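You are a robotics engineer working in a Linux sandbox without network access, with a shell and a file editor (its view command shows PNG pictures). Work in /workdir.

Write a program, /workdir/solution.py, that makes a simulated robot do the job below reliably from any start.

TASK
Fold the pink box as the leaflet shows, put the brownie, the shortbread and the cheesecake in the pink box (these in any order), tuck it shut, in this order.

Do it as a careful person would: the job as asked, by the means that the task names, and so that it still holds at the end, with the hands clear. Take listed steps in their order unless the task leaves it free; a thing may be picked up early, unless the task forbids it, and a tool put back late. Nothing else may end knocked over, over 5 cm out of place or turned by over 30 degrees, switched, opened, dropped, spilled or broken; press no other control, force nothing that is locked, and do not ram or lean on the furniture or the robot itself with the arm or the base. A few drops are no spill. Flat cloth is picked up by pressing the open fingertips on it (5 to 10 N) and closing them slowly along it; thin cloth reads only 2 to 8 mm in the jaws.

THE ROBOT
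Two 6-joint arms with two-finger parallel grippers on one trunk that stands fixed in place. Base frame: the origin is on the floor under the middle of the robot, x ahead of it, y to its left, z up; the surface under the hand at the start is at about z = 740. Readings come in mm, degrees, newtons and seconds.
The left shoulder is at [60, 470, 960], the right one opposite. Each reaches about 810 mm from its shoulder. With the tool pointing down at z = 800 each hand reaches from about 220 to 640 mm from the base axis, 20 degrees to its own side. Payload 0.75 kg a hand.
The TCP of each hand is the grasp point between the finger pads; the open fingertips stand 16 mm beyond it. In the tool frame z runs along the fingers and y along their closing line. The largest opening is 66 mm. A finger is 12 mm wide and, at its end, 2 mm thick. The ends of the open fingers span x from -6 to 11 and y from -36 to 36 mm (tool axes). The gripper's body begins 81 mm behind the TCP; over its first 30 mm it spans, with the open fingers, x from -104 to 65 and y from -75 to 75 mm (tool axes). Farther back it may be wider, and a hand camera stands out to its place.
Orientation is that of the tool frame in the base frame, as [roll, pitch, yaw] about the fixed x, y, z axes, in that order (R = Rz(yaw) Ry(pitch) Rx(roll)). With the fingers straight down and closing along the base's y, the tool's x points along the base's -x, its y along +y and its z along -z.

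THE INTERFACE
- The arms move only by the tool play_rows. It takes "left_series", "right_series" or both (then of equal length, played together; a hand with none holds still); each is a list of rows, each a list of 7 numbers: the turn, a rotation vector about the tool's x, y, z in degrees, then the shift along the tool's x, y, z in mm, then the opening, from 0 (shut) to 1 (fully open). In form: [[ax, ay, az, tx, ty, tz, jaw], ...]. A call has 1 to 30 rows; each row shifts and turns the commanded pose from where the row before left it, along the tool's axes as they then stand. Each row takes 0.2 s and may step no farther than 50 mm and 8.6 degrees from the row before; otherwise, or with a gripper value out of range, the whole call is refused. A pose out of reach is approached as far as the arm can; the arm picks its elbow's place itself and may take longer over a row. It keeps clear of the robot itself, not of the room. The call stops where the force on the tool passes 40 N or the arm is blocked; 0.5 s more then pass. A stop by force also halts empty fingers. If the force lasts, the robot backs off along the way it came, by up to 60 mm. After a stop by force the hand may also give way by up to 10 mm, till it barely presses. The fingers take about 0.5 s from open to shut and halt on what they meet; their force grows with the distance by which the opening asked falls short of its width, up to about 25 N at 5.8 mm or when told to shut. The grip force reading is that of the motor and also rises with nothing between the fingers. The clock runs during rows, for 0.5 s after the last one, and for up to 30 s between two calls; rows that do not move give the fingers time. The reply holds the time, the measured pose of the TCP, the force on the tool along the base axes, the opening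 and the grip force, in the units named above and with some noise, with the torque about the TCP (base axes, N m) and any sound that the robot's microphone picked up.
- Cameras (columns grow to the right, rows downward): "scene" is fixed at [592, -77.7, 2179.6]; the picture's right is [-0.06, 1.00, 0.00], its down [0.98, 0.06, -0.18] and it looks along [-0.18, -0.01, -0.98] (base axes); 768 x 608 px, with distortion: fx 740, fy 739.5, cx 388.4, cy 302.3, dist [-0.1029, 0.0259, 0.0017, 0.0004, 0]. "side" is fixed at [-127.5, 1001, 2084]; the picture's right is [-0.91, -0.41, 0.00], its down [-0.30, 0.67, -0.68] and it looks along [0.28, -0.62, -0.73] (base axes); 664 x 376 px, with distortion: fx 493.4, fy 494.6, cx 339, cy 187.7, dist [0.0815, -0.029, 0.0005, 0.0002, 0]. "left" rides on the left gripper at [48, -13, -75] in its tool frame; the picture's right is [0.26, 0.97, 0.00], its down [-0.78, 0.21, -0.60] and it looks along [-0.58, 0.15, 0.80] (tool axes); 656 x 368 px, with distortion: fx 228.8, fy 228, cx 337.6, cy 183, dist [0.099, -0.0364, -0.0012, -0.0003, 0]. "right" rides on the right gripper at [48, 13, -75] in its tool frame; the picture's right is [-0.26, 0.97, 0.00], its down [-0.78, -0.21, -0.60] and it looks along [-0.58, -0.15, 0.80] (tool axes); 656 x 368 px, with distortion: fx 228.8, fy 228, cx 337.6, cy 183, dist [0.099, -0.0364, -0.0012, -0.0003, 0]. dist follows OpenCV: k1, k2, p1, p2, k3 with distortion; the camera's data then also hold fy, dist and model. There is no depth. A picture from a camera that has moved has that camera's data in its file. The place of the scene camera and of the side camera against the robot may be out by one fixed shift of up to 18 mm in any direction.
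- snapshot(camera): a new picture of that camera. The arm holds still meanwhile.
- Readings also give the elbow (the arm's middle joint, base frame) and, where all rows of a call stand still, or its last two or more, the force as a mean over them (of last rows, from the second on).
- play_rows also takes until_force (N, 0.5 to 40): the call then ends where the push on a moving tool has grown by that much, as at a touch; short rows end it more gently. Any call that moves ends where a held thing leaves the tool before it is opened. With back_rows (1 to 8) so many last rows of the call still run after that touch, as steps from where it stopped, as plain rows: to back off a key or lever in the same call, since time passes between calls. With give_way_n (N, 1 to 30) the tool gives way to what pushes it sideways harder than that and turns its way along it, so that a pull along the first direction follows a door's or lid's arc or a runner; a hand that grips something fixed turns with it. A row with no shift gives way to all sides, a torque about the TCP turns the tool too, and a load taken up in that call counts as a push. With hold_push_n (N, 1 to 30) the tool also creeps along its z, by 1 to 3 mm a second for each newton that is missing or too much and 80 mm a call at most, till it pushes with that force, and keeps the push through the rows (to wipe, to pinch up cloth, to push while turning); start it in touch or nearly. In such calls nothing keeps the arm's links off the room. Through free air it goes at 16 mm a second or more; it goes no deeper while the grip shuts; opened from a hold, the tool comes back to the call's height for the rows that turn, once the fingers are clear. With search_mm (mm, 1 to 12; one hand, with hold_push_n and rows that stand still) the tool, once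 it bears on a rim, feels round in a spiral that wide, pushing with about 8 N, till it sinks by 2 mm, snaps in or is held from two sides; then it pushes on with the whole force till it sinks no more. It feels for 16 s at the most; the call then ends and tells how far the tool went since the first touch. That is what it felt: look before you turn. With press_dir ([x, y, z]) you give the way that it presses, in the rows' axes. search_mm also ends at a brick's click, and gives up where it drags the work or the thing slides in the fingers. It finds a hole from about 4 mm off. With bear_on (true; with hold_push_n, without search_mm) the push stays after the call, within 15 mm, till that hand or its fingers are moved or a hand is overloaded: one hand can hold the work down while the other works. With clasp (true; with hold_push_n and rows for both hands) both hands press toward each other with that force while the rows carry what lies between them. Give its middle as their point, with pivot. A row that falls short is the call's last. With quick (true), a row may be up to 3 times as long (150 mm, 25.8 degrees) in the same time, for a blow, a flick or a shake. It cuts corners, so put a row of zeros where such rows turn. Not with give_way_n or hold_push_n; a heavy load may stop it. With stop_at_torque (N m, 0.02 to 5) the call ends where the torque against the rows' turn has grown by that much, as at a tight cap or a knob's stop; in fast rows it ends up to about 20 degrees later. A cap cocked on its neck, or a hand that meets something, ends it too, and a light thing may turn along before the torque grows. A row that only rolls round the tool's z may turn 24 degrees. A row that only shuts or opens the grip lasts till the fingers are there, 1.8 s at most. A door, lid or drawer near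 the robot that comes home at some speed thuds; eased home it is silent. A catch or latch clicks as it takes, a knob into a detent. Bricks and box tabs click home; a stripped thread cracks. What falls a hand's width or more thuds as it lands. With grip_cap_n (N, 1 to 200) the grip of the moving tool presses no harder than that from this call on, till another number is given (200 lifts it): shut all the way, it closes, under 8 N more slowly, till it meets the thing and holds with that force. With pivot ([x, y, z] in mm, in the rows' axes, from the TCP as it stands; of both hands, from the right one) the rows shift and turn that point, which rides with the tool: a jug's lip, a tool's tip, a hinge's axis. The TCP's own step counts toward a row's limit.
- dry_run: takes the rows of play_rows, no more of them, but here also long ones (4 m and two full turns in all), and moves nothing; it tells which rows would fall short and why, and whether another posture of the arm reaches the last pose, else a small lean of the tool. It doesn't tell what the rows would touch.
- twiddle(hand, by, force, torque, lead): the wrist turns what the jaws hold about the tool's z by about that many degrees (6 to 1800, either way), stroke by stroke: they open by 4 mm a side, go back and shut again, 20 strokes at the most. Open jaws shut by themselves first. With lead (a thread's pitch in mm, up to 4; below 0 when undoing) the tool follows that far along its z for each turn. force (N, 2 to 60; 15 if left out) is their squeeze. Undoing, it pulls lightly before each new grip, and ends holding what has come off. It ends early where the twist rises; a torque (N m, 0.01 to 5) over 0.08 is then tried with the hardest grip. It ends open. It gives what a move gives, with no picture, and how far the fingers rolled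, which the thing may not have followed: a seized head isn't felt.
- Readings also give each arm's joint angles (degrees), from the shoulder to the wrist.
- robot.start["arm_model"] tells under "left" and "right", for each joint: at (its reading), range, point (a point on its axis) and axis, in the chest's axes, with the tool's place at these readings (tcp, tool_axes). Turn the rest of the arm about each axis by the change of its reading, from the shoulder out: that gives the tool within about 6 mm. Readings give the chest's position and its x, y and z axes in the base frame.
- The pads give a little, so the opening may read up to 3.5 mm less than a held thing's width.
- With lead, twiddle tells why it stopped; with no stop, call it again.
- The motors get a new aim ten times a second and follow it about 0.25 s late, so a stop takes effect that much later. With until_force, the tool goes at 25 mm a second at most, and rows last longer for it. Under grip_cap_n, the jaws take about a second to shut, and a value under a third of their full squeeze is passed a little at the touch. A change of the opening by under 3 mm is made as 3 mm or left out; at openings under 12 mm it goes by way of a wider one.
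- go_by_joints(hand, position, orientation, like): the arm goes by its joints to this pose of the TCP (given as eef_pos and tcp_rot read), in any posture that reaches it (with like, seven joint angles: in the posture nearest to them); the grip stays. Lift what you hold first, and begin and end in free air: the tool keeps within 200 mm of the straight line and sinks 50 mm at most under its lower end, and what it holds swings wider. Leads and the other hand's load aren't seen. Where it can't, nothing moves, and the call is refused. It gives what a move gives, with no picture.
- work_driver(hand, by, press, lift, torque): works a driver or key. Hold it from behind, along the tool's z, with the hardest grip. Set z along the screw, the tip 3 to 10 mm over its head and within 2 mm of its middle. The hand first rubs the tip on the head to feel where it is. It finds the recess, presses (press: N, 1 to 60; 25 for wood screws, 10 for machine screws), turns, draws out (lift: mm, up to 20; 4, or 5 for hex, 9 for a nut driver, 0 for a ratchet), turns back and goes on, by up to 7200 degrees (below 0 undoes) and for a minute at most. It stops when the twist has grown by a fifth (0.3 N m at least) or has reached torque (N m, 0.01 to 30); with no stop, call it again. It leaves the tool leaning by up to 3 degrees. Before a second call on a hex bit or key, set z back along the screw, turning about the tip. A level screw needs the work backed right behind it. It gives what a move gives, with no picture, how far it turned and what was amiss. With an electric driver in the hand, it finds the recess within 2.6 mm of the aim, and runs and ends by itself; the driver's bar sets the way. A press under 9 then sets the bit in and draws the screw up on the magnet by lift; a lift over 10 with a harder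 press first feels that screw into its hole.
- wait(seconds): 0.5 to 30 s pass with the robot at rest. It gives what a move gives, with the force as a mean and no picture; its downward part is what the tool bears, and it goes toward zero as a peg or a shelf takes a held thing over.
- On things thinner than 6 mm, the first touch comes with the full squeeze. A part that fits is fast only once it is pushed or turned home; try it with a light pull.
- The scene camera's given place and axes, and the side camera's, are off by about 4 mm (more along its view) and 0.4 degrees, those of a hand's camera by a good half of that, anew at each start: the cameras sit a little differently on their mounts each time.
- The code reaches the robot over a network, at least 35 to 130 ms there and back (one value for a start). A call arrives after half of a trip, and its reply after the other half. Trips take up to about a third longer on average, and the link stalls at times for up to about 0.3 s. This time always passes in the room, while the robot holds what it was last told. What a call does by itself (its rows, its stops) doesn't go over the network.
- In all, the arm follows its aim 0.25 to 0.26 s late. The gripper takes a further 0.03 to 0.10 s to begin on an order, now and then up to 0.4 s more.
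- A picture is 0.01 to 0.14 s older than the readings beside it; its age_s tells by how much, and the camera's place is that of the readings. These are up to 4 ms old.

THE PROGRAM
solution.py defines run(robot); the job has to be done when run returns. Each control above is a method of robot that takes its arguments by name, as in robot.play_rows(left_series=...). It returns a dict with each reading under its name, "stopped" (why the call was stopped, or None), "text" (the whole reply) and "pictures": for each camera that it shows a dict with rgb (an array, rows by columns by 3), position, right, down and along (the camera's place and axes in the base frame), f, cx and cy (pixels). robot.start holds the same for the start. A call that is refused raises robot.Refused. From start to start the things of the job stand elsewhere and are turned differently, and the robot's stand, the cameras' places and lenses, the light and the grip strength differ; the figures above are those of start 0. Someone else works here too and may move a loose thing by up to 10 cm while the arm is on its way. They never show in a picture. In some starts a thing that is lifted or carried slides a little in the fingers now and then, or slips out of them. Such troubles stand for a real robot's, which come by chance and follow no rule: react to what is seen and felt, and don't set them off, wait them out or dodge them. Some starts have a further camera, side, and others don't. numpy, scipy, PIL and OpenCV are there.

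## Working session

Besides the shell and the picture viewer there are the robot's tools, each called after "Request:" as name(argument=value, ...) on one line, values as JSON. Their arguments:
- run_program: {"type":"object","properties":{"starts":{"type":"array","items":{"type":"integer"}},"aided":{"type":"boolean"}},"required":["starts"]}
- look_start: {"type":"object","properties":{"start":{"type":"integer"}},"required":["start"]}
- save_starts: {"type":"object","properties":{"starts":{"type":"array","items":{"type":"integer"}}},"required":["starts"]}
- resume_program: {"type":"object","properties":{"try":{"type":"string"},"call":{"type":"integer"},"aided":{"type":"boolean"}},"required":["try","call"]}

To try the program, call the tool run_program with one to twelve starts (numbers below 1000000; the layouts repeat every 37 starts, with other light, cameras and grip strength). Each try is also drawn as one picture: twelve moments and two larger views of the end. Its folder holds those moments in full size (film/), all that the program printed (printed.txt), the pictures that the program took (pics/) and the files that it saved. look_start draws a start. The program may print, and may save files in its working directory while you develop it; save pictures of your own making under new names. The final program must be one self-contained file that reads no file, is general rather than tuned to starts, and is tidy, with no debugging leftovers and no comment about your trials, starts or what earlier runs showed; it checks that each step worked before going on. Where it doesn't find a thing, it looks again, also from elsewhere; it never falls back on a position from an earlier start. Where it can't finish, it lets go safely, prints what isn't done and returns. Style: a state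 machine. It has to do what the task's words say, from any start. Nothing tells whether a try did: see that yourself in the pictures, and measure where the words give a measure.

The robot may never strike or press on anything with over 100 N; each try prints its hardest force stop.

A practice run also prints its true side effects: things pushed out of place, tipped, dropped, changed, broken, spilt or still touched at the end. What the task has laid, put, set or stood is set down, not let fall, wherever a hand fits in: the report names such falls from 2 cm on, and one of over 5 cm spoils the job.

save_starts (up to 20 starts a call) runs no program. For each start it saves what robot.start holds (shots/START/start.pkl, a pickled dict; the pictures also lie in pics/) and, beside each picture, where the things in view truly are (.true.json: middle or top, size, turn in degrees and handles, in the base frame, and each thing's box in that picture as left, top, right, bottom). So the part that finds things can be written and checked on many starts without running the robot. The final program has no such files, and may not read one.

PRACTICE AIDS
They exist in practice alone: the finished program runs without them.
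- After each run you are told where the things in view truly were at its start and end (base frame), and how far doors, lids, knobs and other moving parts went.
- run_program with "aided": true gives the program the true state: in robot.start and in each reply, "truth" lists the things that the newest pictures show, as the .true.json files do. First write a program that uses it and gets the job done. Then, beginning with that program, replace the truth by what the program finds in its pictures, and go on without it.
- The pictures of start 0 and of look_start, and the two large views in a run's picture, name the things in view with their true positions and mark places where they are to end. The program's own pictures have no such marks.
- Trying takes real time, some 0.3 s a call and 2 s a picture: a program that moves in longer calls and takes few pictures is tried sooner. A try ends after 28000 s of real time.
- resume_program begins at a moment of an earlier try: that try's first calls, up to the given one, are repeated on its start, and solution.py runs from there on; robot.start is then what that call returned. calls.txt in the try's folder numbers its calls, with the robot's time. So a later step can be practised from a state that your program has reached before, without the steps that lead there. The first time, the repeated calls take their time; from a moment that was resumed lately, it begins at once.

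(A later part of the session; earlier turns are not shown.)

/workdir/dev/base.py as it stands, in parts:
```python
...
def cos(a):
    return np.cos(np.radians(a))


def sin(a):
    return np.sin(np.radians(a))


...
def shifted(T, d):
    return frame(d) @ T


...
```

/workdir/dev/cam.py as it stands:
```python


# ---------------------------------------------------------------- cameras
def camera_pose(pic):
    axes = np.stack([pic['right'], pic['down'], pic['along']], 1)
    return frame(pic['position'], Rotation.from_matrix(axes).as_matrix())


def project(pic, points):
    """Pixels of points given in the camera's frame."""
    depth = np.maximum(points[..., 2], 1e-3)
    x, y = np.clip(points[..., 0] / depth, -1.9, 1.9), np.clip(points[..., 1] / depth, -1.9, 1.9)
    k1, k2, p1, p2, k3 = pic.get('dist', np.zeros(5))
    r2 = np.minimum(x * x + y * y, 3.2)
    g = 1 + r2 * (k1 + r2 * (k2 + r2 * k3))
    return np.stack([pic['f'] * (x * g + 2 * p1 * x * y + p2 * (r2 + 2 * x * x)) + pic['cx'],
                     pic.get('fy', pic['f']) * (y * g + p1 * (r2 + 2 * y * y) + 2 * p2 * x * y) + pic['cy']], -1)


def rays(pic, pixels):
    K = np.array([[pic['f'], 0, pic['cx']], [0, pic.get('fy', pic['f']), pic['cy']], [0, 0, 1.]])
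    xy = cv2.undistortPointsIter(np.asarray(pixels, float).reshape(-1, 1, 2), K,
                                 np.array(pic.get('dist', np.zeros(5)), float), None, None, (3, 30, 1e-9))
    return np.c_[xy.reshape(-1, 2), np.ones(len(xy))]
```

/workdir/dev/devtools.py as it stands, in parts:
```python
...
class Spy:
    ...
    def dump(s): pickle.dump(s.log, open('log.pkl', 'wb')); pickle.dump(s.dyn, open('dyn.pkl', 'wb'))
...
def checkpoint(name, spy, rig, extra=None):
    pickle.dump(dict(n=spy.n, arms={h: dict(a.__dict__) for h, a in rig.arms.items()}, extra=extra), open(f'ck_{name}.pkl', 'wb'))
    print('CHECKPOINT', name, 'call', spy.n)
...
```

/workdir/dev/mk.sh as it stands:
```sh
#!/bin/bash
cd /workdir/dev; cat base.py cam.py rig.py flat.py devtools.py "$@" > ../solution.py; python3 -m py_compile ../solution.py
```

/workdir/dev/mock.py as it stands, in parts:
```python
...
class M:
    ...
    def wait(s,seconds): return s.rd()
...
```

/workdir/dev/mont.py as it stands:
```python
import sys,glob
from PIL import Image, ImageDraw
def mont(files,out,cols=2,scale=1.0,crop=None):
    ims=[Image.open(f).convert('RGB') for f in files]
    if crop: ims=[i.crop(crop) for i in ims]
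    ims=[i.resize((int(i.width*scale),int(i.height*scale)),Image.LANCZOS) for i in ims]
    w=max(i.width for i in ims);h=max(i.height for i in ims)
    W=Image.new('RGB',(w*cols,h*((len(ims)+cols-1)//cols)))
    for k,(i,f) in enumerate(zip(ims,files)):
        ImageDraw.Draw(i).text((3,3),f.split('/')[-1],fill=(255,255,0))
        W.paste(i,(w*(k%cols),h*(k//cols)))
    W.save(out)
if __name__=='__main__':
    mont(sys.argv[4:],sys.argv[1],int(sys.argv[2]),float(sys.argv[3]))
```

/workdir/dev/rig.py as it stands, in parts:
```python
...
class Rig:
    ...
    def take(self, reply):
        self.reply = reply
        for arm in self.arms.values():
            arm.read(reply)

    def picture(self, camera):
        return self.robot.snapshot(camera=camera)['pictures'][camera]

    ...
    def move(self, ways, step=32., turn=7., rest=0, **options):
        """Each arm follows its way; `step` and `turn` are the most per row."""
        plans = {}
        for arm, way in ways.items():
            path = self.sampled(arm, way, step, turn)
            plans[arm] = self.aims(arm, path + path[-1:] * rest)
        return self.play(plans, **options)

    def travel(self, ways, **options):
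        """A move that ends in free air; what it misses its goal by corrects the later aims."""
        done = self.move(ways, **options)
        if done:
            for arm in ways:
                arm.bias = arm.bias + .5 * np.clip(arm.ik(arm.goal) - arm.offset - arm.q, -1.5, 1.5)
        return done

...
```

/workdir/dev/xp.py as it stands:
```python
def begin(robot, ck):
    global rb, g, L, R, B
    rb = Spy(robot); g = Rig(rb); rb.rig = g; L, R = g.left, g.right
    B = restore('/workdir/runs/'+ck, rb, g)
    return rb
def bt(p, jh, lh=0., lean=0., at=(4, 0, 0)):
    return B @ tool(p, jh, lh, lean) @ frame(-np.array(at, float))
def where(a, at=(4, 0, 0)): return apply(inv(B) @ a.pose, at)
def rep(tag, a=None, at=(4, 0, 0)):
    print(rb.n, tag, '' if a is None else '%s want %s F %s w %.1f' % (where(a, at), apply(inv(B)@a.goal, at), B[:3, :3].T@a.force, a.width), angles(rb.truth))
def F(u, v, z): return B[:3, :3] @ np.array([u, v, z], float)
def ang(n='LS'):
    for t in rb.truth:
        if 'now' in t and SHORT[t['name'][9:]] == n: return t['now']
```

Request:
resume_program(try="009_start18", call=37, aided=true)

```text
start 18: the program ran to its end; ended at 90 s after 18 calls; force stops 0; side effects: treat box is still touched; picture: runs/016_start18/film.png
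truly, at the start (base frame, mm): pink box middle [335.0, -12.0, 741.0], turned -178.0 degrees; brownie middle [355.0, 224.0, 751.0], turned -164.0 degrees; pink box inside top [335.0, -14.0, 743.0], turned -178.0 degrees; shortbread middle [318.0, 339.0, 749.0], turned 163.0 degrees; cheesecake middle [488.0, 273.0, 751.0], turned -134.0 degrees; pink box right side middle [218.0, -16.0, 741.0], turned to 0.0 degrees (shut 90.0, open 0.0); pink box back wall middle [339.0, -135.0, 741.0], turned to -0.0 degrees (shut 90.0, open 0.0); pink box right back ear middle [222.0, -138.0, 741.0], turned to 0.0 degrees (shut 90.0, open 0.0); pink box front wall middle [331.0, 110.0, 741.0], turned to -0.0 degrees (shut 90.0, open 0.0); pink box right front ear middle [214.0, 106.0, 741.0], turned to -0.0 degrees (shut 90.0, open 0.0); pink box left side middle [452.0, -8.0, 741.0], turned to 0.0 degrees (shut 90.0, open 0.0); pink box wall top middle [330.0, 139.0, 741.0], turned to -0.0 degrees (shut 90.0, open 0.0); pink box left back ear middle [456.0, -130.0, 741.0], turned to 0.0 degrees (shut 90.0, open 0.0); pink box inner wall middle [329.0, 167.0, 741.0], turned to 0.0 degrees (shut 90.0, open 0.0); pink box left front ear middle [447.0, 114.0, 741.0], turned to -0.0 degrees (shut 90.0, open 0.0); pink box lid middle [343.0, -251.0, 741.0], turned to 0.0 degrees (shut 90.0, open 0.0)
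truly, at the end (base frame, mm): pink box middle [331.0, -17.0, 741.0], turned -180.0 degrees; brownie middle [355.0, 224.0, 751.0], turned -164.0 degrees; pink box inside top [331.0, -19.0, 743.0], turned -180.0 degrees; shortbread middle [318.0, 339.0, 749.0], turned 163.0 degrees; cheesecake middle [488.0, 273.0, 751.0], turned -134.0 degrees; pink box left side middle [448.0, -17.0, 742.0], turned to 0.5 degrees (shut 90.0, open 0.0); pink box back wall middle [331.0, -139.0, 741.0], turned to 0.1 degrees (shut 90.0, open 0.0); pink box left back ear middle [448.0, -139.0, 742.0], turned to 0.1 degrees (shut 90.0, open 0.0); pink box right side middle [214.0, -17.0, 742.0], turned to 0.1 degrees (shut 90.0, open 0.0); pink box right back ear middle [214.0, -139.0, 742.0], turned to 0.1 degrees (shut 90.0, open 0.0); pink box left front ear middle [448.0, 106.0, 742.0], turned to -0.0 degrees (shut 90.0, open 0.0); pink box front wall middle [331.0, 105.0, 742.0], turned to -0.0 degrees (shut 90.0, open 0.0); pink box lid middle [331.0, -256.0, 742.0], turned to -0.1 degrees (shut 90.0, open 0.0); pink box right front ear middle [214.0, 105.0, 742.0], turned to -0.0 degrees (shut 90.0, open 0.0); pink box left lid wing middle [438.0, -260.0, 742.0], turned to -0.0 degrees (shut 90.0, open 0.0); pink box right lid wing middle [224.0, -260.0, 742.0], turned to 0.0 degrees (shut 90.0, open 0.0)
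truly, parts that move: pink box right side turns from 90 (shut) to 0 (open) degrees: 0 at the start, 0 to 0.1 on the way, 0.1 at the end; pink box back wall turns from 90 (shut) to 0 (open) degrees: -0 at the start, -0 to 0.1 on the way, 0.1 at the end; pink box right back ear turns from 90 (shut) to 0 (open) degrees: 0 at the start, 0 to 0.1 on the way, 0.1 at the end; pink box front wall turns from 90 (shut) to 0 (open) degrees: -0 at the start, -0 to -0 on the way, -0 at the end; pink box right front ear turns from 90 (shut) to 0 (open) degrees: -0 at the start, -0 to -0 on the way, -0 at the end; pink box left side turns from 90 (shut) to 0 (open) degrees: 0 at the start, 0 to 0.5 on the way, 0.5 at the end; pink box wall top turns from 90 (shut) to 0 (open) degrees: -0 at the start, -0 to -0 on the way, -0 at the end; pink box left back ear turns from 90 (shut) to 0 (open) degrees: 0 at the start, 0 to 0.1 on the way, 0.1 at the end
41 hold [-55.6  39.    3.2] want [-55.  40.   3.] F [ 2.5  1.2 23.6] w 0.0  | [335, -12, 741] y-178 t0
43 in 4 [ -53.8 -143.5    0.1] want [ -55. -143.   -0.] F [  6.3 -11.    1.2] w 65.9  | [335, -13, 741] y-178 t0
44 arc [ -45.9 -124.4   18.6] want [ -55.  -136.5   23.9] F [ 8.9 -8.7 -3.3] w 65.9  | [335, -13, 741] y-178 t0
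46 in 7 [ -53.1 -142.5   -0.2] want [ -55. -143.   -0.] F [  6.2 -12.2   0.6] w 65.9  | [335, -13, 741] y-178 t0
47 arc [ -40.  -113.1   15.5] want [ -55.  -136.5   23.9] F [ 8.9 -9.  -2.8] w 65.9  | [333, -14, 741] y-179 t0
49 in 10 [ -50.4 -140.6    0. ] want [ -55. -143.   -0.] F [  7.1 -16.4   0.1] w 65.9  | [333, -14, 741] y-179 t0
50 arc [ -32.8 -103.7   13.5] want [ -55.  -136.5   23.9] F [ 7.1 -6.8 -3.6] w 65.9  | [331, -16, 741] y-180 t0
52 in 7 [ -50.5 -138.1    0.4] want [ -55. -143.   -0.] F [  5.5 -12.5   1.6] w 65.9  | [331, -16, 741] y-180 t0
53 arc [ -40.6 -112.8   15.3] want [ -55.  -136.5   23.9] F [ 8.6 -9.7 -2.5] w 65.9  | [331, -17, 741] y-180 t0
55 off [ -52.4 -154.2   16.9] want [ -55. -155.   15.] F [-7.8  9.   1.4] w 65.9  | [331, -17, 741] y-180 t0
CHECKPOINT ls call 55
```

```bash
cd /workdir; cat > dev/e9.py <<'E'
def run(robot):
    global B
    begin(robot, '009_start18/ck_cal.pkl')
    g.picture('scene')
    H = lambda z: bt([-55, 40, z], 200, 200, 30, (10, 0, 0))
    g.travel({L: [H(20)]}); g.move({L: [H(4)]}, step=5)
    g.move({L: [(H(3), 0, (0, 0, -26))]}, step=4); rep('hold', L, (10, 0, 0))
    at = (4, 33, 0)
    P = lambda v, z, lean=8: bt([-55, v, z], 180, 90, lean, at)
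    for rad in (2, 5, 9):
        g.travel({R: [(P(-150, 30), 1.), P(-150, 10)]})
        A = lambda a, r=51., tan=2.: (P(-91.5-r*cos(a), r*sin(a)), 1, F(0, rad*cos(a)+tan*sin(a), -rad*sin(a)+tan*cos(a)))
        g.move({R: [P(-150, 1), (P(-150, 0), 1, F(0, 0, -2)), (P(-143, 0), 1, F(0, max(4, rad), -2))]}, step=3); rep('in %d' % rad, R, at)
        for a in (4, 7, 10, 12, 14, 16, 18, 21, 24, 28, 32):
            g.move({R: [A(a)]}, step=8); print(a, where(R, at), B[:3, :3].T@R.force, ang())
            if where(R, at)[2] > 51*sin(ang())+5: break
        if (ang() or 0) > 12: break
    rep('end')
    checkpoint('ls', rb, g, B)
    rb.dump()
E
dev/mk.sh xp.py e9.py; python3 dev/mock.py 2>&1 | tail -3
```

```text
mock ok
```

Request:
resume_program(try="009_start18", call=37, aided=true)

```text
start 18: the program ran to its end; ended at 78 s after 22 calls; force stops 0; side effects: treat box is still touched; treat box left side is still touched; picture: runs/017_start18/film.png
truly, at the start (base frame, mm): pink box middle [335.0, -12.0, 741.0], turned -178.0 degrees; brownie middle [355.0, 224.0, 751.0], turned -164.0 degrees; pink box inside top [335.0, -14.0, 743.0], turned -178.0 degrees; shortbread middle [318.0, 339.0, 749.0], turned 163.0 degrees; cheesecake middle [488.0, 273.0, 751.0], turned -134.0 degrees; pink box right side middle [218.0, -16.0, 741.0], turned to 0.0 degrees (shut 90.0, open 0.0); pink box back wall middle [339.0, -135.0, 741.0], turned to -0.0 degrees (shut 90.0, open 0.0); pink box right back ear middle [222.0, -138.0, 741.0], turned to 0.0 degrees (shut 90.0, open 0.0); pink box front wall middle [331.0, 110.0, 741.0], turned to -0.0 degrees (shut 90.0, open 0.0); pink box right front ear middle [214.0, 106.0, 741.0],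 turned to -0.0 degrees (shut 90.0, open 0.0); pink box left side middle [452.0, -8.0, 741.0], turned to 0.0 degrees (shut 90.0, open 0.0); pink box wall top middle [330.0, 139.0, 741.0], turned to -0.0 degrees (shut 90.0, open 0.0); pink box left back ear middle [456.0, -130.0, 741.0], turned to 0.0 degrees (shut 90.0, open 0.0); pink box inner wall middle [329.0, 167.0, 741.0], turned to 0.0 degrees (shut 90.0, open 0.0); pink box left front ear middle [447.0, 114.0, 741.0], turned to -0.0 degrees (shut 90.0, open 0.0); pink box lid middle [343.0, -251.0, 741.0], turned to 0.0 degrees (shut 90.0, open 0.0)
truly, at the end (base frame, mm): pink box middle [334.0, -14.0, 741.0], turned -179.0 degrees; brownie middle [355.0, 224.0, 751.0], turned -164.0 degrees; pink box inside top [334.0, -16.0, 743.0], turned -179.0 degrees; shortbread middle [318.0, 339.0, 749.0], turned 163.0 degrees; cheesecake middle [488.0, 273.0, 751.0], turned -134.0 degrees; pink box left side middle [449.0, -11.0, 752.0], turned to 24.7 degrees (shut 90.0, open 0.0); pink box left back ear middle [451.0, -133.0, 752.0], turned to 0.1 degrees (shut 90.0, open 0.0); pink box back wall middle [337.0, -136.0, 741.0], turned to 0.1 degrees (shut 90.0, open 0.0); pink box right side middle [217.0, -17.0, 741.0], turned to 0.1 degrees (shut 90.0, open 0.0); pink box right back ear middle [220.0, -138.0, 741.0], turned to 0.1 degrees (shut 90.0, open 0.0); pink box left front ear middle [446.0, 111.0, 752.0], turned to -0.0 degrees (shut 90.0, open 0.0); pink box front wall middle [331.0, 108.0, 742.0], turned to -0.0 degrees (shut 90.0, open 0.0); pink box lid middle [339.0, -253.0, 742.0], turned to -0.1 degrees (shut 90.0, open 0.0); pink box left lid wing middle [446.0, -254.0, 742.0], turned to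 -0.0 degrees (shut 90.0, open 0.0); pink box right front ear middle [214.0, 106.0, 742.0], turned to -0.0 degrees (shut 90.0, open 0.0); pink box right lid wing middle [232.0, -259.0, 742.0], turned to 0.0 degrees (shut 90.0, open 0.0)
truly, parts that move: pink box right side turns from 90 (shut) to 0 (open) degrees: 0 at the start, 0 to 0.1 on the way, 0.1 at the end; pink box back wall turns from 90 (shut) to 0 (open) degrees: -0 at the start, -0 to 0.1 on the way, 0.1 at the end; pink box right back ear turns from 90 (shut) to 0 (open) degrees: 0 at the start, 0 to 0.1 on the way, 0.1 at the end; pink box front wall turns from 90 (shut) to 0 (open) degrees: -0 at the start, -0 to -0 on the way, -0 at the end; pink box right front ear turns from 90 (shut) to 0 (open) degrees: -0 at the start, -0 to -0 on the way, -0 at the end; pink box left side turns from 90 (shut) to 0 (open) degrees: 0 at the start, 0 to 24.7 on the way, 24.7 at the end; pink box wall top turns from 90 (shut) to 0 (open) degrees: -0 at the start, -0 to -0 on the way, -0 at the end; pink box left back ear turns from 90 (shut) to 0 (open) degrees: 0 at the start, 0 to 0.1 on the way, 0.1 at the end
41 hold [-55.5  39.    3.2] want [-55.  40.   3.] F [ 2.7  1.2 27.4] w 0.0  | [335, -12, 741] y-178 t0
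43 in 2 [ -54.8 -144.5    0.2] want [ -55. -143.   -0.] F [  6.8 -10.9  -0.3] w 65.9  | [335, -12, 741] y-178 t0
4 [ -54.3 -143.     0.6] [ 3.9 -6.2 -3.3] 0.7
7 [ -54.4 -142.5    2.8] [ 3.5 -7.  -4.4] 2.9
10 [ -53.4 -139.9    6.7] [ 7.8 -9.2 -4.4] 0.9
48 in 5 [ -52.9 -142.8    0.1] want [ -55. -143.   -0.] F [  6.6 -12.3  -0.7] w 65.9 LS=1 | [335, -13, 741] y-178 t0
4 [ -53.1 -142.4    2.5] [  9.4 -15.3  -4.4] 3.4
7 [ -52.9 -142.3    4. ] [  7.5 -13.8  -6.3] 5.1
10 [ -53.2 -142.     5.5] [  7.4 -14.2  -5.8] 6.8
12 [ -53.4 -141.7    7.9] [  9.6 -16.1  -5.8] 9.7
14 [ -53.4 -141.6    9.1] [ 11.  -16.6  -6.4] 10.9
16 [ -53.6 -141.3   10.3] [  9.5 -17.4  -5.6] 12.2
18 [ -53.8 -141.3   10.4] [  9.7 -15.6  -6.3] 12.4
21 [ -54.7 -140.1   13.1] [ 10.1 -17.3  -7.1] 15.2
24 [ -55.3 -139.3   14.9] [  8.8 -17.1  -7.6] 17.4
28 [ -55.7 -138.    17.8] [  9.5 -16.8  -5.8] 21.1
32 [ -56.  -137.    20.3] [  9.8 -16.7  -6.2] 24.1
59 end  LS=24 | [334, -14, 741] y-179 t0
CHECKPOINT ls call 59
```

```bash
cd /workdir; cat > dev/e10.py <<'E'
def run(robot):
    global B
    begin(robot, '017_start18/ck_ls.pkl')
    at = (4, 33, 0)
    P = lambda v, z, lean=8: bt([-55, v, z], 180, 90, lean, at)
    def rp(t): print(t, where(R, at), B[:3, :3].T@R.force, ang(), rb.dyn[-1]['t'])
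    g.move({R: [P(-152, 18)]}, step=8); rp('off')
    g.take(rb.wait(seconds=3)); rp('wait')
    g.move({R: [P(-152, 4), P(-138, 4)]}, step=5); rp('under')
    for v, z in ((-132, 10), (-125, 18), (-115, 26), (-140, 20), (-105, 32), (-94, 36)):
        g.move({R: [P(v, z)]}, step=3); rp('push')
    g.picture('right')
    g.move({R: [P(-130, 26)]}, step=8); rp('back')
    g.take(rb.wait(seconds=5)); rp('wait')
    for v, z in ((-93, 40), (-82, 40), (-125, 36), (-72, 40), (-125, 36), (-64, 38), (-125, 36)):
        g.move({R: [P(v, z)]}, step=5); rp('push')
    g.picture('right'); g.picture('left')
    for i in range(3): g.take(rb.wait(seconds=20)); rp('wait')
    rep('end')
    checkpoint('ls', rb, g, B)
    rb.dump()
E
dev/mk.sh xp.py e10.py; sed -i "s/def ang(n='LS'):/def ang(n='LS'):/" dev/xp.py; python3 dev/mock.py 2>&1 | tail -3
```

```text
mock ok
```

Request:
resume_program(try="017_start18", call=59, aided=true)

```text
start 18: the program ran to its end; ended at 184 s after 24 calls; force stops 0; side effects: treat box is still touched; picture: runs/018_start18/film.png
truly, at the start (base frame, mm): pink box middle [335.0, -12.0, 741.0], turned -178.0 degrees; brownie middle [355.0, 224.0, 751.0], turned -164.0 degrees; pink box inside top [335.0, -14.0, 743.0], turned -178.0 degrees; shortbread middle [318.0, 339.0, 749.0], turned 163.0 degrees; cheesecake middle [488.0, 273.0, 751.0], turned -134.0 degrees; pink box right side middle [218.0, -16.0, 741.0], turned to 0.0 degrees (shut 90.0, open 0.0); pink box back wall middle [339.0, -135.0, 741.0], turned to -0.0 degrees (shut 90.0, open 0.0); pink box right back ear middle [222.0, -138.0, 741.0], turned to 0.0 degrees (shut 90.0, open 0.0); pink box front wall middle [331.0, 110.0, 741.0], turned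 to -0.0 degrees (shut 90.0, open 0.0); pink box right front ear middle [214.0, 106.0, 741.0], turned to -0.0 degrees (shut 90.0, open 0.0); pink box left side middle [452.0, -8.0, 741.0], turned to 0.0 degrees (shut 90.0, open 0.0); pink box wall top middle [330.0, 139.0, 741.0], turned to -0.0 degrees (shut 90.0, open 0.0); pink box left back ear middle [456.0, -130.0, 741.0], turned to 0.0 degrees (shut 90.0, open 0.0); pink box inner wall middle [329.0, 167.0, 741.0], turned to 0.0 degrees (shut 90.0, open 0.0); pink box left front ear middle [447.0, 114.0, 741.0], turned to -0.0 degrees (shut 90.0, open 0.0); pink box lid middle [343.0, -251.0, 741.0], turned to 0.0 degrees (shut 90.0, open 0.0)
truly, at the end (base frame, mm): pink box middle [334.0, -15.0, 741.0], turned -179.0 degrees; brownie middle [355.0, 224.0, 751.0], turned -164.0 degrees; pink box inside top [334.0, -17.0, 743.0], turned -179.0 degrees; shortbread middle [318.0, 339.0, 749.0], turned 163.0 degrees; cheesecake middle [488.0, 273.0, 751.0], turned -134.0 degrees; pink box left side middle [450.0, -13.0, 748.0], turned to 14.3 degrees (shut 90.0, open 0.0); pink box back wall middle [336.0, -138.0, 741.0], turned to 0.1 degrees (shut 90.0, open 0.0); pink box left back ear middle [452.0, -135.0, 748.0], turned to 0.0 degrees (shut 90.0, open 0.0); pink box right side middle [216.0, -17.0, 742.0], turned to 0.2 degrees (shut 90.0, open 0.0); pink box right back ear middle [219.0, -139.0, 742.0], turned to 0.2 degrees (shut 90.0, open 0.0); pink box front wall middle [332.0, 107.0, 742.0], turned to -0.0 degrees (shut 90.0, open 0.0); pink box left front ear middle [448.0, 109.0, 748.0], turned to -0.0 degrees (shut 90.0, open 0.0); pink box lid middle [337.0, -255.0, 742.0], turned to -0.1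 degrees (shut 90.0, open 0.0); pink box right front ear middle [215.0, 105.0, 742.0], turned to -0.0 degrees (shut 90.0, open 0.0); pink box left lid wing middle [445.0, -256.0, 742.0], turned to -0.0 degrees (shut 90.0, open 0.0); pink box right lid wing middle [230.0, -260.0, 742.0], turned to 0.0 degrees (shut 90.0, open 0.0)
truly, parts that move: pink box right side turns from 90 (shut) to 0 (open) degrees: 0 at the start, 0 to 0.2 on the way, 0.2 at the end; pink box back wall turns from 90 (shut) to 0 (open) degrees: -0 at the start, -0 to 0.1 on the way, 0.1 at the end; pink box right back ear turns from 90 (shut) to 0 (open) degrees: 0 at the start, 0 to 0.2 on the way, 0.2 at the end; pink box front wall turns from 90 (shut) to 0 (open) degrees: -0 at the start, -0 to -0 on the way, -0 at the end; pink box right front ear turns from 90 (shut) to 0 (open) degrees: -0 at the start, -0 to -0 on the way, -0 at the end; pink box left side turns from 90 (shut) to 0 (open) degrees: 0 at the start, 0 to 37.3 on the way, 14.3 at the end; pink box wall top turns from 90 (shut) to 0 (open) degrees: -0 at the start, -0 to -0 on the way, -0 at the end; pink box left back ear turns from 90 (shut) to 0 (open) degrees: 0 at the start, 0 to 0.1 on the way, 0 at the end
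off [ -53.7 -153.5   20.5] [-8.   9.2  1.1] 6.0 79.3
wait [ -53.7 -154.1   20.7] [-7.   8.2  1.3] 6.0 83.0
under [ -54.6 -140.9    2.1] [ 8.4 -9.9 -3. ] 6.2 84.8
push [ -55.9 -139.6    9.8] [  9.6 -13.5  -4.9] 14.6 86.0
push [ -58.3 -137.4   18. ] [  9.8 -15.2  -4.8] 23.0 87.4
push [ -59.6 -130.5   29.2] [  9.  -14.7  -3.3] 37.3 89.0
push [ -52.4 -140.9   23.2] [-6.8  8.6  1.2] 14.4 91.4
push [ -53.5 -107.3   30.3] [ 7.5 -8.6 -2.6] 14.4 94.6
push [-53.7 -96.2  34.5] [ 7.  -7.6 -2.4] 14.4 96.2
back [ -52.7 -131.    29.3] [-6.6  8.5  1.1] 14.4 97.9
wait [ -52.4 -132.1   29.5] [-6.8  6.3  1.2] 14.4 103.5
push [-53.9 -95.7  39.4] [ 6.4 -7.  -3. ] 14.4 105.7
push [-53.4 -84.8  39.2] [ 6.2 -6.7 -2. ] 14.4 106.9
push [ -52.4 -126.1   38.7] [-6.9  8.2  1.3] 14.4 109.4
push [-55.9 -80.9  39.7] [  9.9 -12.9  -3.6] 14.4 112.2
push [ -52.8 -126.9   38. ] [-7.   8.8  0.6] 14.4 115.0
push [-59.1 -79.3  38.5] [ 10.6 -15.1  -4.1] 14.4 118.3
push [ -53.1 -125.7   37.7] [-6.8  8.5  1. ] 14.4 121.5
wait [ -53.3 -127.7   37.4] [-3.2  2.2  0.8] 14.3 142.4
wait [ -54.2 -128.3   36.6] [-0.4  1.9  0.8] 14.3 163.0
wait [ -54.4 -128.7   35.4] [-1.2  1.2  0.4] 14.3 183.6
83 end  LS=14 | [334, -15, 741] y-179 t0
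CHECKPOINT ls call 83
```

```bash
cd /workdir; cat > dev/e10.py <<'E'
def run(robot):
    global B
    begin(robot, '018_start18/ck_ls.pkl')
    B = shifted(B, [-1, -3, 0])
    H = lambda z: bt([30, 30, z], 200, 200, 35, (10, 0, 0))
    g.move({L: [L.goal, shifted(L.goal, [0, 0, 15])]}, step=6); g.travel({L: [(H(20), 1)]}); g.move({L: [H(4)]}, step=5)
    g.move({L: [(H(3), 1, (0, 0, -22))]}, step=4); rep('hold', L, (10, 0, 0))
    at = (4, 33, 0)
    P = lambda v, z, lean=8: bt([-65, v, z], 180, 90, lean, at)
    def rp(t): print(t, where(R, at), B[:3, :3].T@R.force, ang(), rb.dyn[-1]['t'])
    def A(a, r=36, f=3.5): return (P(-91.5-r*cos(a)-1.5*sin(a), 1.5+r*sin(a)), 1, F(0, f*sin(a), f*cos(a)))
    g.move({R: [P(-152, 30), P(-152, 4), P(-138, 4)]}, step=8); rp('under')
    for top in (60, 90, 110, 130, 150):
        a0 = int(ang())
        g.move({R: [A(a) for a in range(a0+5, top+1, 5)]}, step=5); rp('to %d' % top)
        if top == 90: g.picture('right'); g.picture('left'); g.take(rb.wait(seconds=10)); rp('held')
        g.move({R: [A(a, f=0) for a in range(top-10, int(.5*top)-20, -10)]}, step=8); rp('back')
    g.picture('right'); g.picture('left')
    for i in range(2): g.take(rb.wait(seconds=20)); rp('wait')
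    rep('end')
    checkpoint('ls', rb, g, B)
    rb.dump()
E
dev/mk.sh xp.py e10.py; python3 dev/mock.py 2>&1 | tail -3
```

```text
mock ok
```

Request:
resume_program(try="018_start18", call=83, aided=true)

```text
start 18: the program ran to its end; ended at 274 s after 22 calls; force stops 0; side effects: treat box is still touched; picture: runs/019_start18/film.png
truly, at the start (base frame, mm): pink box middle [335.0, -12.0, 741.0], turned -178.0 degrees; brownie middle [355.0, 224.0, 751.0], turned -164.0 degrees; pink box inside top [335.0, -14.0, 743.0], turned -178.0 degrees; shortbread middle [318.0, 339.0, 749.0], turned 163.0 degrees; cheesecake middle [488.0, 273.0, 751.0], turned -134.0 degrees; pink box right side middle [218.0, -16.0, 741.0], turned to 0.0 degrees (shut 90.0, open 0.0); pink box back wall middle [339.0, -135.0, 741.0], turned to -0.0 degrees (shut 90.0, open 0.0); pink box right back ear middle [222.0, -138.0, 741.0], turned to 0.0 degrees (shut 90.0, open 0.0); pink box front wall middle [331.0, 110.0, 741.0], turned to -0.0 degrees (shut 90.0, open 0.0); pink box right front ear middle [214.0, 106.0, 741.0], turned to -0.0 degrees (shut 90.0, open 0.0); pink box left side middle [452.0, -8.0, 741.0], turned to 0.0 degrees (shut 90.0, open 0.0); pink box wall top middle [330.0, 139.0, 741.0], turned to -0.0 degrees (shut 90.0, open 0.0); pink box left back ear middle [456.0, -130.0, 741.0], turned to 0.0 degrees (shut 90.0, open 0.0); pink box inner wall middle [329.0, 167.0, 741.0], turned to 0.0 degrees (shut 90.0, open 0.0); pink box left front ear middle [447.0, 114.0, 741.0], turned to -0.0 degrees (shut 90.0, open 0.0); pink box lid middle [343.0, -251.0, 741.0], turned to 0.0 degrees (shut 90.0, open 0.0)
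truly, at the end (base frame, mm): pink box middle [333.0, -17.0, 741.0], turned -180.0 degrees; brownie middle [355.0, 224.0, 751.0], turned -164.0 degrees; pink box inside top [333.0, -19.0, 743.0], turned -180.0 degrees; shortbread middle [318.0, 339.0, 749.0], turned 163.0 degrees; cheesecake middle [488.0, 273.0, 751.0], turned -134.0 degrees; pink box left back ear middle [436.0, -138.0, 765.0], turned to 0.0 degrees (shut 90.0, open 0.0); pink box left side middle [435.0, -16.0, 765.0], turned to 65.4 degrees (shut 90.0, open 0.0); pink box right side middle [216.0, -18.0, 742.0], turned to 0.1 degrees (shut 90.0, open 0.0); pink box front wall middle [332.0, 105.0, 742.0], turned to 0.0 degrees (shut 90.0, open 0.0); pink box back wall middle [334.0, -139.0, 741.0], turned to 0.0 degrees (shut 90.0, open 0.0); pink box wall top middle [332.0, 134.0, 742.0], turned to -0.0 degrees (shut 90.0, open 0.0); pink box right front ear middle [215.0, 105.0, 742.0], turned to 0.0 degrees (shut 90.0, open 0.0); pink box inner wall middle [332.0, 163.0, 742.0], turned to -0.0 degrees (shut 90.0, open 0.0); pink box left front ear middle [434.0, 106.0, 765.0], turned to -0.0 degrees (shut 90.0, open 0.0); pink box right back ear middle [217.0, -140.0, 742.0], turned to 0.2 degrees (shut 90.0, open 0.0); pink box left lid wing middle [442.0, -259.0, 742.0], turned to -0.0 degrees (shut 90.0, open 0.0)
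truly, parts that move: pink box right side turns from 90 (shut) to 0 (open) degrees: 0 at the start, 0 to 0.2 on the way, 0.1 at the end; pink box back wall turns from 90 (shut) to 0 (open) degrees: -0 at the start, -0 to 0.1 on the way, 0 at the end; pink box right back ear turns from 90 (shut) to 0 (open) degrees: 0 at the start, 0 to 0.2 on the way, 0.2 at the end; pink box front wall turns from 90 (shut) to 0 (open) degrees: -0 at the start, -0 to -0 on the way, 0 at the end; pink box right front ear turns from 90 (shut) to 0 (open) degrees: -0 at the start, -0 to -0 on the way, 0 at the end; pink box left side turns from 90 (shut) to 0 (open) degrees: 0 at the start, 0 to 130.4 on the way, 65.4 at the end; pink box wall top turns from 90 (shut) to 0 (open) degrees: -0 at the start, -0 to -0 on the way, -0 at the end; pink box left back ear turns from 90 (shut) to 0 (open) degrees: 0 at the start, 0 to 0.1 on the way, 0 at the end
87 hold [29.8 26.6  2.9] want [30. 30.  3.] F [ 5.2  1.3 18.7] w 65.9 LS=14 | [334, -16, 741] y-179 t0
under [ -64.1 -139.3    0.4] [ 7.2 -9.2 -3.1] 14.3 193.1
to 60 [ -66.3 -117.    31.1] [  7.2 -12.3  -4. ] 55.9 196.1
back [ -66.3 -132.    15.4] [-6.1  6.4  1. ] 31.2 197.5
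to 90 [ -66.1 -101.9   38.7] [  6.1 -11.7  -1.1] 75.4 200.6
held [ -66.2 -100.6   39.2] [ 1.1 -6.4 -1.3] 77.4 211.5
back [ -63.5 -124.7   20.7] [-6.7  8.8  1.1] 43.9 213.3
to 110 [-63.3 -86.5  36.4] [  7.  -10.8  -1.3] 97.0 217.0
back [ -63.2 -121.1   26.3] [-5.9  6.2  1.5] 49.6 219.0
to 130 [-63.  -78.   34.8] [ 5.  -8.7  2.5] 111.5 223.0
back [ -62.5 -117.    30.5] [-6.6  7.4  1.3] 56.2 225.2
to 150 [-62.7 -69.1  27.5] [ 4.2 -7.5  3.5] 130.4 229.7
back [ -62.8 -111.1   33.6] [-5.6  6.1  1.1] 65.5 232.1
wait [ -62.8 -113.6   33.5] [-1.7  2.7  1.5] 65.4 253.0
wait [ -63.5 -114.2   33. ] [-0.5  1.4  0.4] 65.4 273.6
105 end  LS=65 | [333, -17, 741] y-180 t0
CHECKPOINT ls call 105
```

```bash
cd /workdir; cat > dev/e10.py <<'E'
def run(robot):
    global B
    begin(robot, '019_start18/ck_ls.pkl')
    B = shifted(B, [-1, -2, 0])
    at = (4, 33, 0)
    P = lambda v, z, lean=8: bt([-65, v, z], 180, 90, lean, at)
    def rp(t): print(t, where(R, at), B[:3, :3].T@R.force, ang(), rb.dyn[-1]['t'])
    def A(a, r=38, f=3.5): return (P(-91.5-r*cos(a)-1.5*sin(a), 1.5+r*sin(a)), 1, F(0, f*sin(a), f*cos(a)))
    for top, f, wait in ((150, 4, 0), (150, 4, 25), (165, 5, 0), (180, 6, 0), (180, 12, 0), (180, 12, 25)):
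        g.move({R: [A(a, f=f) for a in range(70, top+1, 5)]}, step=8); rp('to %d' % top)
        if wait: g.take(rb.wait(seconds=wait)); rp('held')
        if f == 12 and not wait: g.picture('right'); g.picture('left')
        g.move({R: [A(a, f=0) for a in range(top-10, 35, -10)]}, step=12); rp('back')
    g.picture('right'); g.picture('left')
    for i in range(2): g.take(rb.wait(seconds=20)); rp('wait')
    rep('end')
    checkpoint('ls', rb, g, B)
    rb.dump()
E
dev/mk.sh xp.py e10.py; python3 dev/mock.py 2>&1 | tail -3
```

```text
mock ok
```

Request:
resume_program(try="019_start18", call=105, aided=true)

```text
start 18: the program ran to its end; ended at 416 s after 20 calls; force stops 0; side effects: treat box is still touched; picture: runs/020_start18/film.png
truly, at the start (base frame, mm): pink box middle [335.0, -12.0, 741.0], turned -178.0 degrees; brownie middle [355.0, 224.0, 751.0], turned -164.0 degrees; pink box inside top [335.0, -14.0, 743.0], turned -178.0 degrees; shortbread middle [318.0, 339.0, 749.0], turned 163.0 degrees; cheesecake middle [488.0, 273.0, 751.0], turned -134.0 degrees; pink box right side middle [218.0, -16.0, 741.0], turned to 0.0 degrees (shut 90.0, open 0.0); pink box back wall middle [339.0, -135.0, 741.0], turned to -0.0 degrees (shut 90.0, open 0.0); pink box right back ear middle [222.0, -138.0, 741.0], turned to 0.0 degrees (shut 90.0, open 0.0); pink box front wall middle [331.0, 110.0, 741.0], turned to -0.0 degrees (shut 90.0, open 0.0); pink box right front ear middle [214.0, 106.0, 741.0], turned to -0.0 degrees (shut 90.0, open 0.0); pink box left side middle [452.0, -8.0, 741.0], turned to 0.0 degrees (shut 90.0, open 0.0); pink box wall top middle [330.0, 139.0, 741.0], turned to -0.0 degrees (shut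 90.0, open 0.0); pink box left back ear middle [456.0, -130.0, 741.0], turned to 0.0 degrees (shut 90.0, open 0.0); pink box inner wall middle [329.0, 167.0, 741.0], turned to 0.0 degrees (shut 90.0, open 0.0); pink box left front ear middle [447.0, 114.0, 741.0], turned to -0.0 degrees (shut 90.0, open 0.0); pink box lid middle [343.0, -251.0, 741.0], turned to 0.0 degrees (shut 90.0, open 0.0)
truly, at the end (base frame, mm): pink box middle [333.0, -17.0, 741.0], turned -180.0 degrees; brownie middle [355.0, 224.0, 751.0], turned -164.0 degrees; pink box inside top [333.0, -19.0, 743.0], turned -180.0 degrees; shortbread middle [318.0, 339.0, 749.0], turned 163.0 degrees; cheesecake middle [488.0, 273.0, 751.0], turned -134.0 degrees; pink box left back ear middle [442.0, -130.0, 769.0], turned to -45.2 degrees (shut 90.0, open 0.0); pink box left side middle [421.0, -16.0, 767.0], turned to 96.6 degrees (shut 90.0, open 0.0); pink box right side middle [216.0, -18.0, 742.0], turned to 0.2 degrees (shut 90.0, open 0.0); pink box front wall middle [332.0, 105.0, 742.0], turned to 0.0 degrees (shut 90.0, open 0.0); pink box back wall middle [334.0, -139.0, 742.0], turned to 0.2 degrees (shut 90.0, open 0.0); pink box wall top middle [332.0, 134.0, 742.0], turned to -0.0 degrees (shut 90.0, open 0.0); pink box right front ear middle [215.0, 105.0, 742.0], turned to -0.0 degrees (shut 90.0, open 0.0); pink box inner wall middle [332.0, 163.0, 742.0], turned to -0.0 degrees (shut 90.0, open 0.0); pink box left front ear middle [441.0, 98.0, 769.0], turned to -45.2 degrees (shut 90.0, open 0.0); pink box right back ear middle [217.0, -139.0, 742.0], turned to 0.2 degrees (shut 90.0, open 0.0); pink box left lid wing middle [442.0, -259.0, 742.0], turned to -0.0 degrees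 (shut 90.0, open 0.0)
truly, parts that move: pink box right side turns from 90 (shut) to 0 (open) degrees: 0 at the start, 0 to 0.2 on the way, 0.2 at the end; pink box back wall turns from 90 (shut) to 0 (open) degrees: -0 at the start, -0 to 0.2 on the way, 0.2 at the end; pink box right back ear turns from 90 (shut) to 0 (open) degrees: 0 at the start, 0 to 0.2 on the way, 0.2 at the end; pink box front wall turns from 90 (shut) to 0 (open) degrees: -0 at the start, -0 to -0 on the way, 0 at the end; pink box right front ear turns from 90 (shut) to 0 (open) degrees: -0 at the start, -0 to -0 on the way, -0 at the end; pink box left side turns from 90 (shut) to 0 (open) degrees: 0 at the start, 0 to 161.3 on the way, 96.6 at the end; pink box wall top turns from 90 (shut) to 0 (open) degrees: -0 at the start, -0 to -0 on the way, -0 at the end; pink box left back ear turns from 90 (shut) to 0 (open) degrees: 0 at the start, -78.9 to 0 on the way, -45.2 at the end
to 150 [-62.9 -66.8  26.8] [ 4.  -7.6  6.3] 135.1 277.6
back [ -62.9 -121.8   27.4] [-6.2  7.2  1.3] 71.3 280.5
to 150 [-61.9 -66.2  26.7] [ 3.5 -7.   6.8] 135.7 285.0
held [-62.1 -65.5  26.4] [ 0.6 -4.8  4.3] 136.5 310.6
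back [ -62.8 -121.7   26.7] [-6.4  6.9  1.8] 81.3 313.4
to 165 [-60.  -66.3  22.9] [ 1.6 -4.8 13.6] 140.0 318.4
back [ -62.5 -119.    29.6] [-5.4  6.7  1. ] 82.1 321.5
to 180 [-58.7 -68.2  19.2] [-0.6 -3.4 19. ] 142.9 327.1
back [ -62.3 -122.3   27. ] [-5.6  7.1  1.2] 83.3 330.5
to 180 [-53.6 -63.1  18.8] [ 0.4 -0.3 22.2] 149.3 336.2
back [ -62.2 -122.5   27.1] [-5.4  7.7  0.1] 86.7 339.8
to 180 [-54.1 -52.   15.8] [-3.1  5.3 26.3] 161.1 345.5
held [-53.4 -53.   15.2] [-2.9  4.4 27.1] 161.3 371.1
back [ -61.4 -121.8   27.5] [-5.8  7.   0.9] 96.7 374.5
wait [ -61.6 -124.7   27.3] [-2.5  2.9  1.7] 96.6 395.3
wait [ -62.4 -125.    26.4] [-1.9  1.3  0.5] 96.6 415.9
125 end  LS=97 lb=-45 lf=-45 | [333, -17, 741] y-180 t0
CHECKPOINT ls call 125
```

```bash
cd /workdir; python3 dev/mont.py /tmp/m.png 2 1.2 runs/020_start18/pics/*.png
```

```text
(no output)
```

View /tmp/m.png

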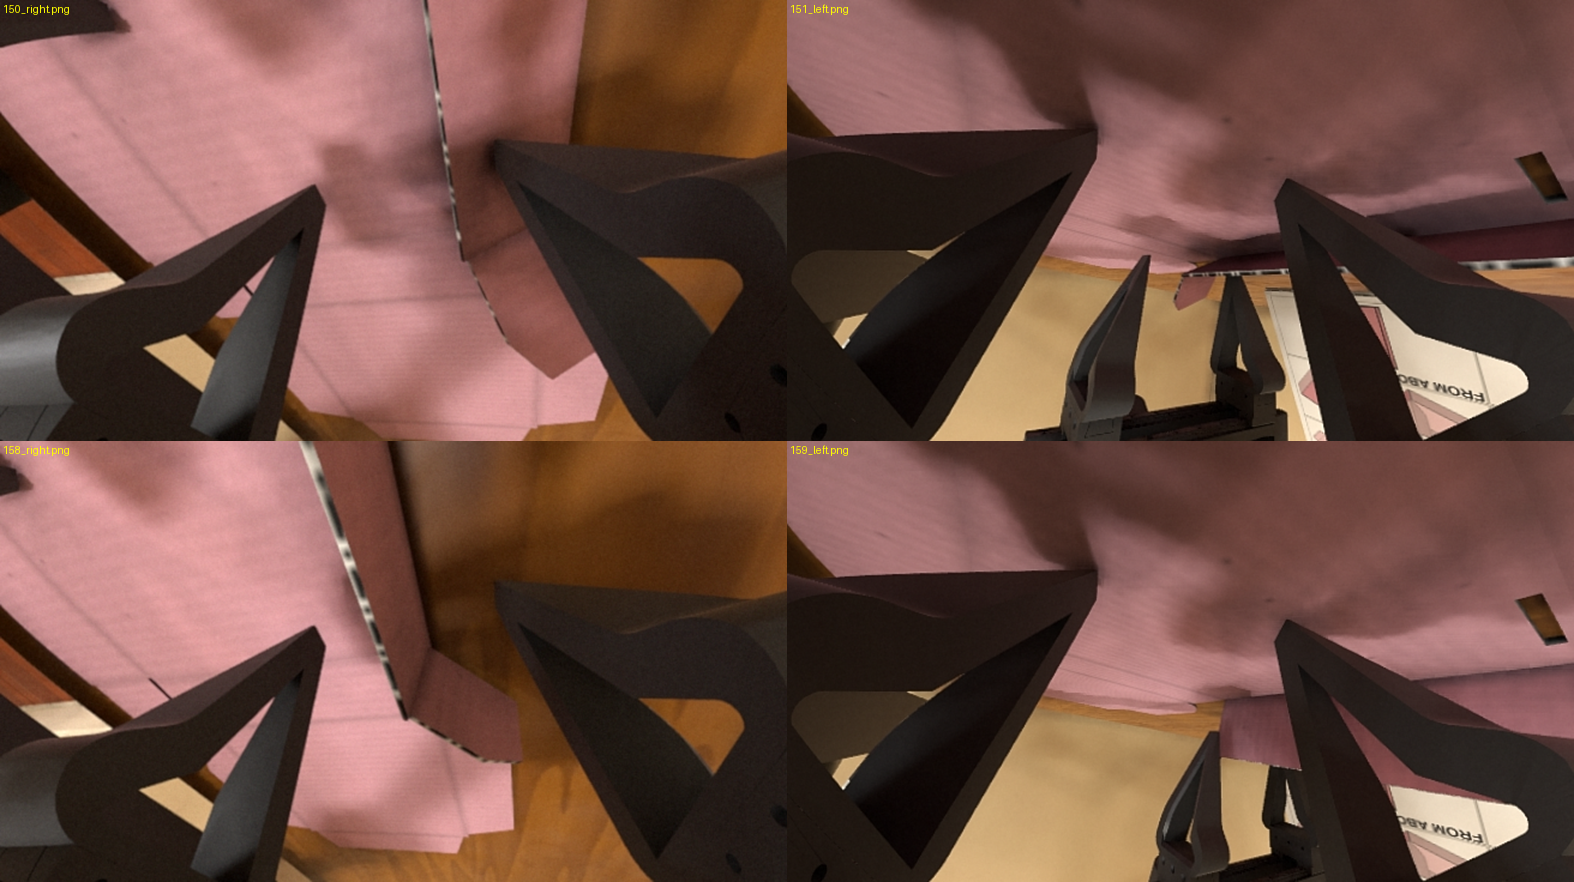

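```bash
cd /workdir; cat > dev/e10.py <<'E'
def run(robot):
    global B
    begin(robot, '018_start18/ck_ls.pkl')
    B = shifted(B, [-1, -3, 0])
    H = lambda z: bt([30, 30, z], 200, 200, 35, (10, 0, 0))
    g.move({L: [L.goal, shifted(L.goal, [0, 0, 15])]}, step=6); g.travel({L: [(H(20), 1)]}); g.move({L: [H(4)]}, step=5)
    g.move({L: [(H(3), 1, (0, 0, -22))]}, step=4)
    at = (4, 33, 0)
    P = lambda v, z, lean=8: bt([-65, v, z], 180, 90, lean, at)
    def A(a, r=36, f=3.5): return (P(-91.5-r*cos(a)-1.5*sin(a), 1.5+r*sin(a)), 1, F(0, f*sin(a), f*cos(a)))
    g.move({R: [P(-152, 30), P(-152, 4), P(-138, 4)]}, step=8)
    for top, waits in ((105, (0, 0, 5, 10, 20, 40, 80, 160)), (145, (0, 5, 10, 20, 40, 80))):
      for w in waits:
        g.move({R: [A(a) for a in range(20, top+1, 5)]}, step=10); a0 = ang(); t = rb.dyn[-1]['t']
        for k in range(int(np.ceil(w/20))): g.take(rb.wait(seconds=min(w, 20)))
        a1 = ang()
        g.move({R: [A(a, f=0) for a in range(top-10, 10, -10)]+[P(-150, 10)]}, step=14); print(top, w, a0, a1, '->', ang())
    rep('end')
    rb.dump()
E
dev/mk.sh xp.py e10.py; python3 dev/mock.py 2>&1 | tail -3; python3 dev/mont.py /tmp/m.png 2 1.2 shots/18/pics/000_scene.png shots/18/pics/000_side.png shots/0/pics/000_scene.png shots/0/pics/000_side.png
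```

```text
mock ok
```

Request:
resume_program(try="018_start18", call=83, aided=true)

```text
start 18: the program ran to its end; ended at 798 s after 59 calls; force stops 0; side effects: treat box is still touched; treat box left side is still touched; picture: runs/021_start18/film.png
truly, at the start (base frame, mm): pink box middle [335.0, -12.0, 741.0], turned -178.0 degrees; brownie middle [355.0, 224.0, 751.0], turned -164.0 degrees; pink box inside top [335.0, -14.0, 743.0], turned -178.0 degrees; shortbread middle [318.0, 339.0, 749.0], turned 163.0 degrees; cheesecake middle [488.0, 273.0, 751.0], turned -134.0 degrees; pink box right side middle [218.0, -16.0, 741.0], turned to 0.0 degrees (shut 90.0, open 0.0); pink box back wall middle [339.0, -135.0, 741.0], turned to -0.0 degrees (shut 90.0, open 0.0); pink box right back ear middle [222.0, -138.0, 741.0], turned to 0.0 degrees (shut 90.0, open 0.0); pink box front wall middle [331.0, 110.0, 741.0], turned to -0.0 degrees (shut 90.0, open 0.0); pink box right front ear middle [214.0, 106.0, 741.0], turned to -0.0 degrees (shut 90.0, open 0.0); pink box left side middle [452.0, -8.0, 741.0], turned to 0.0 degrees (shut 90.0, open 0.0); pink box wall top middle [330.0, 139.0, 741.0], turned to -0.0 degrees (shut 90.0, open 0.0); pink box left back ear middle [456.0, -130.0, 741.0], turned to 0.0 degrees (shut 90.0, open 0.0); pink box inner wall middle [329.0, 167.0, 741.0], turned to 0.0 degrees (shut 90.0, open 0.0); pink box left front ear middle [447.0, 114.0, 741.0], turned to -0.0 degrees (shut 90.0, open 0.0); pink box lid middle [343.0, -251.0, 741.0], turned to 0.0 degrees (shut 90.0, open 0.0)
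truly, at the end (base frame, mm): pink box middle [328.0, -20.0, 741.0], turned 178.0 degrees; brownie middle [355.0, 224.0, 751.0], turned -164.0 degrees; pink box inside top [328.0, -22.0, 743.0], turned 178.0 degrees; shortbread middle [318.0, 339.0, 749.0], turned 163.0 degrees; cheesecake middle [488.0, 273.0, 751.0], turned -134.0 degrees; pink box left side middle [428.0, -23.0, 766.0], turned to 69.5 degrees (shut 90.0, open 0.0); pink box left back ear middle [424.0, -145.0, 765.0], turned to 0.0 degrees (shut 90.0, open 0.0); pink box right side middle [211.0, -17.0, 742.0], turned to 0.1 degrees (shut 90.0, open 0.0); pink box front wall middle [331.0, 102.0, 742.0], turned to 0.0 degrees (shut 90.0, open 0.0); pink box wall top middle [332.0, 131.0, 742.0], turned to -0.0 degrees (shut 90.0, open 0.0); pink box right front ear middle [214.0, 106.0, 742.0], turned to 0.0 degrees (shut 90.0, open 0.0); pink box back wall middle [324.0, -142.0, 741.0], turned to 0.0 degrees (shut 90.0, open 0.0); pink box inner wall middle [333.0, 159.0, 742.0], turned to -0.0 degrees (shut 90.0, open 0.0); pink box left front ear middle [432.0, 99.0, 765.0], turned to 0.0 degrees (shut 90.0, open 0.0); pink box right back ear middle [207.0, -139.0, 742.0], turned to 0.2 degrees (shut 90.0, open 0.0); pink box left lid wing middle [428.0, -266.0, 742.0], turned to -0.0 degrees (shut 90.0, open 0.0)
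truly, parts that move: pink box right side turns from 90 (shut) to 0 (open) degrees: 0 at the start, 0 to 0.2 on the way, 0.1 at the end; pink box back wall turns from 90 (shut) to 0 (open) degrees: -0 at the start, -0 to 0.1 on the way, 0 at the end; pink box right back ear turns from 90 (shut) to 0 (open) degrees: 0 at the start, 0 to 0.2 on the way, 0.2 at the end; pink box front wall turns from 90 (shut) to 0 (open) degrees: -0 at the start, -0 to -0 on the way, 0 at the end; pink box right front ear turns from 90 (shut) to 0 (open) degrees: -0 at the start, -0 to -0 on the way, 0 at the end; pink box left side turns from 90 (shut) to 0 (open) degrees: 0 at the start, 0 to 120.9 on the way, 69.5 at the end; pink box wall top turns from 90 (shut) to 0 (open) degrees: -0 at the start, -0 to -0 on the way, -0 at the end; pink box left back ear turns from 90 (shut) to 0 (open) degrees: 0 at the start, 0 to 0 on the way, 0 at the end
105 0 87.8 87.8 -> 42.4
105 0 94.5 94.5 -> 46.7
105 5 96.1 96.6 -> 55.1
105 10 96.0 97.3 -> 56.5
105 20 96.8 97.5 -> 56.8
105 40 95.5 96.8 -> 56.8
105 80 93.3 95.5 -> 56.8
105 160 92.4 94.5 -> 56.8
145 0 114.6 114.6 -> 61.0
145 5 115.3 117.1 -> 68.0
145 10 117.5 119.9 -> 70.5
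145 20 119.7 120.9 -> 71.5
145 40 119.2 120.4 -> 71.5
145 80 118.2 119.3 -> 69.7
142 end  LS=70 | [328, -20, 741] y178 t0
```

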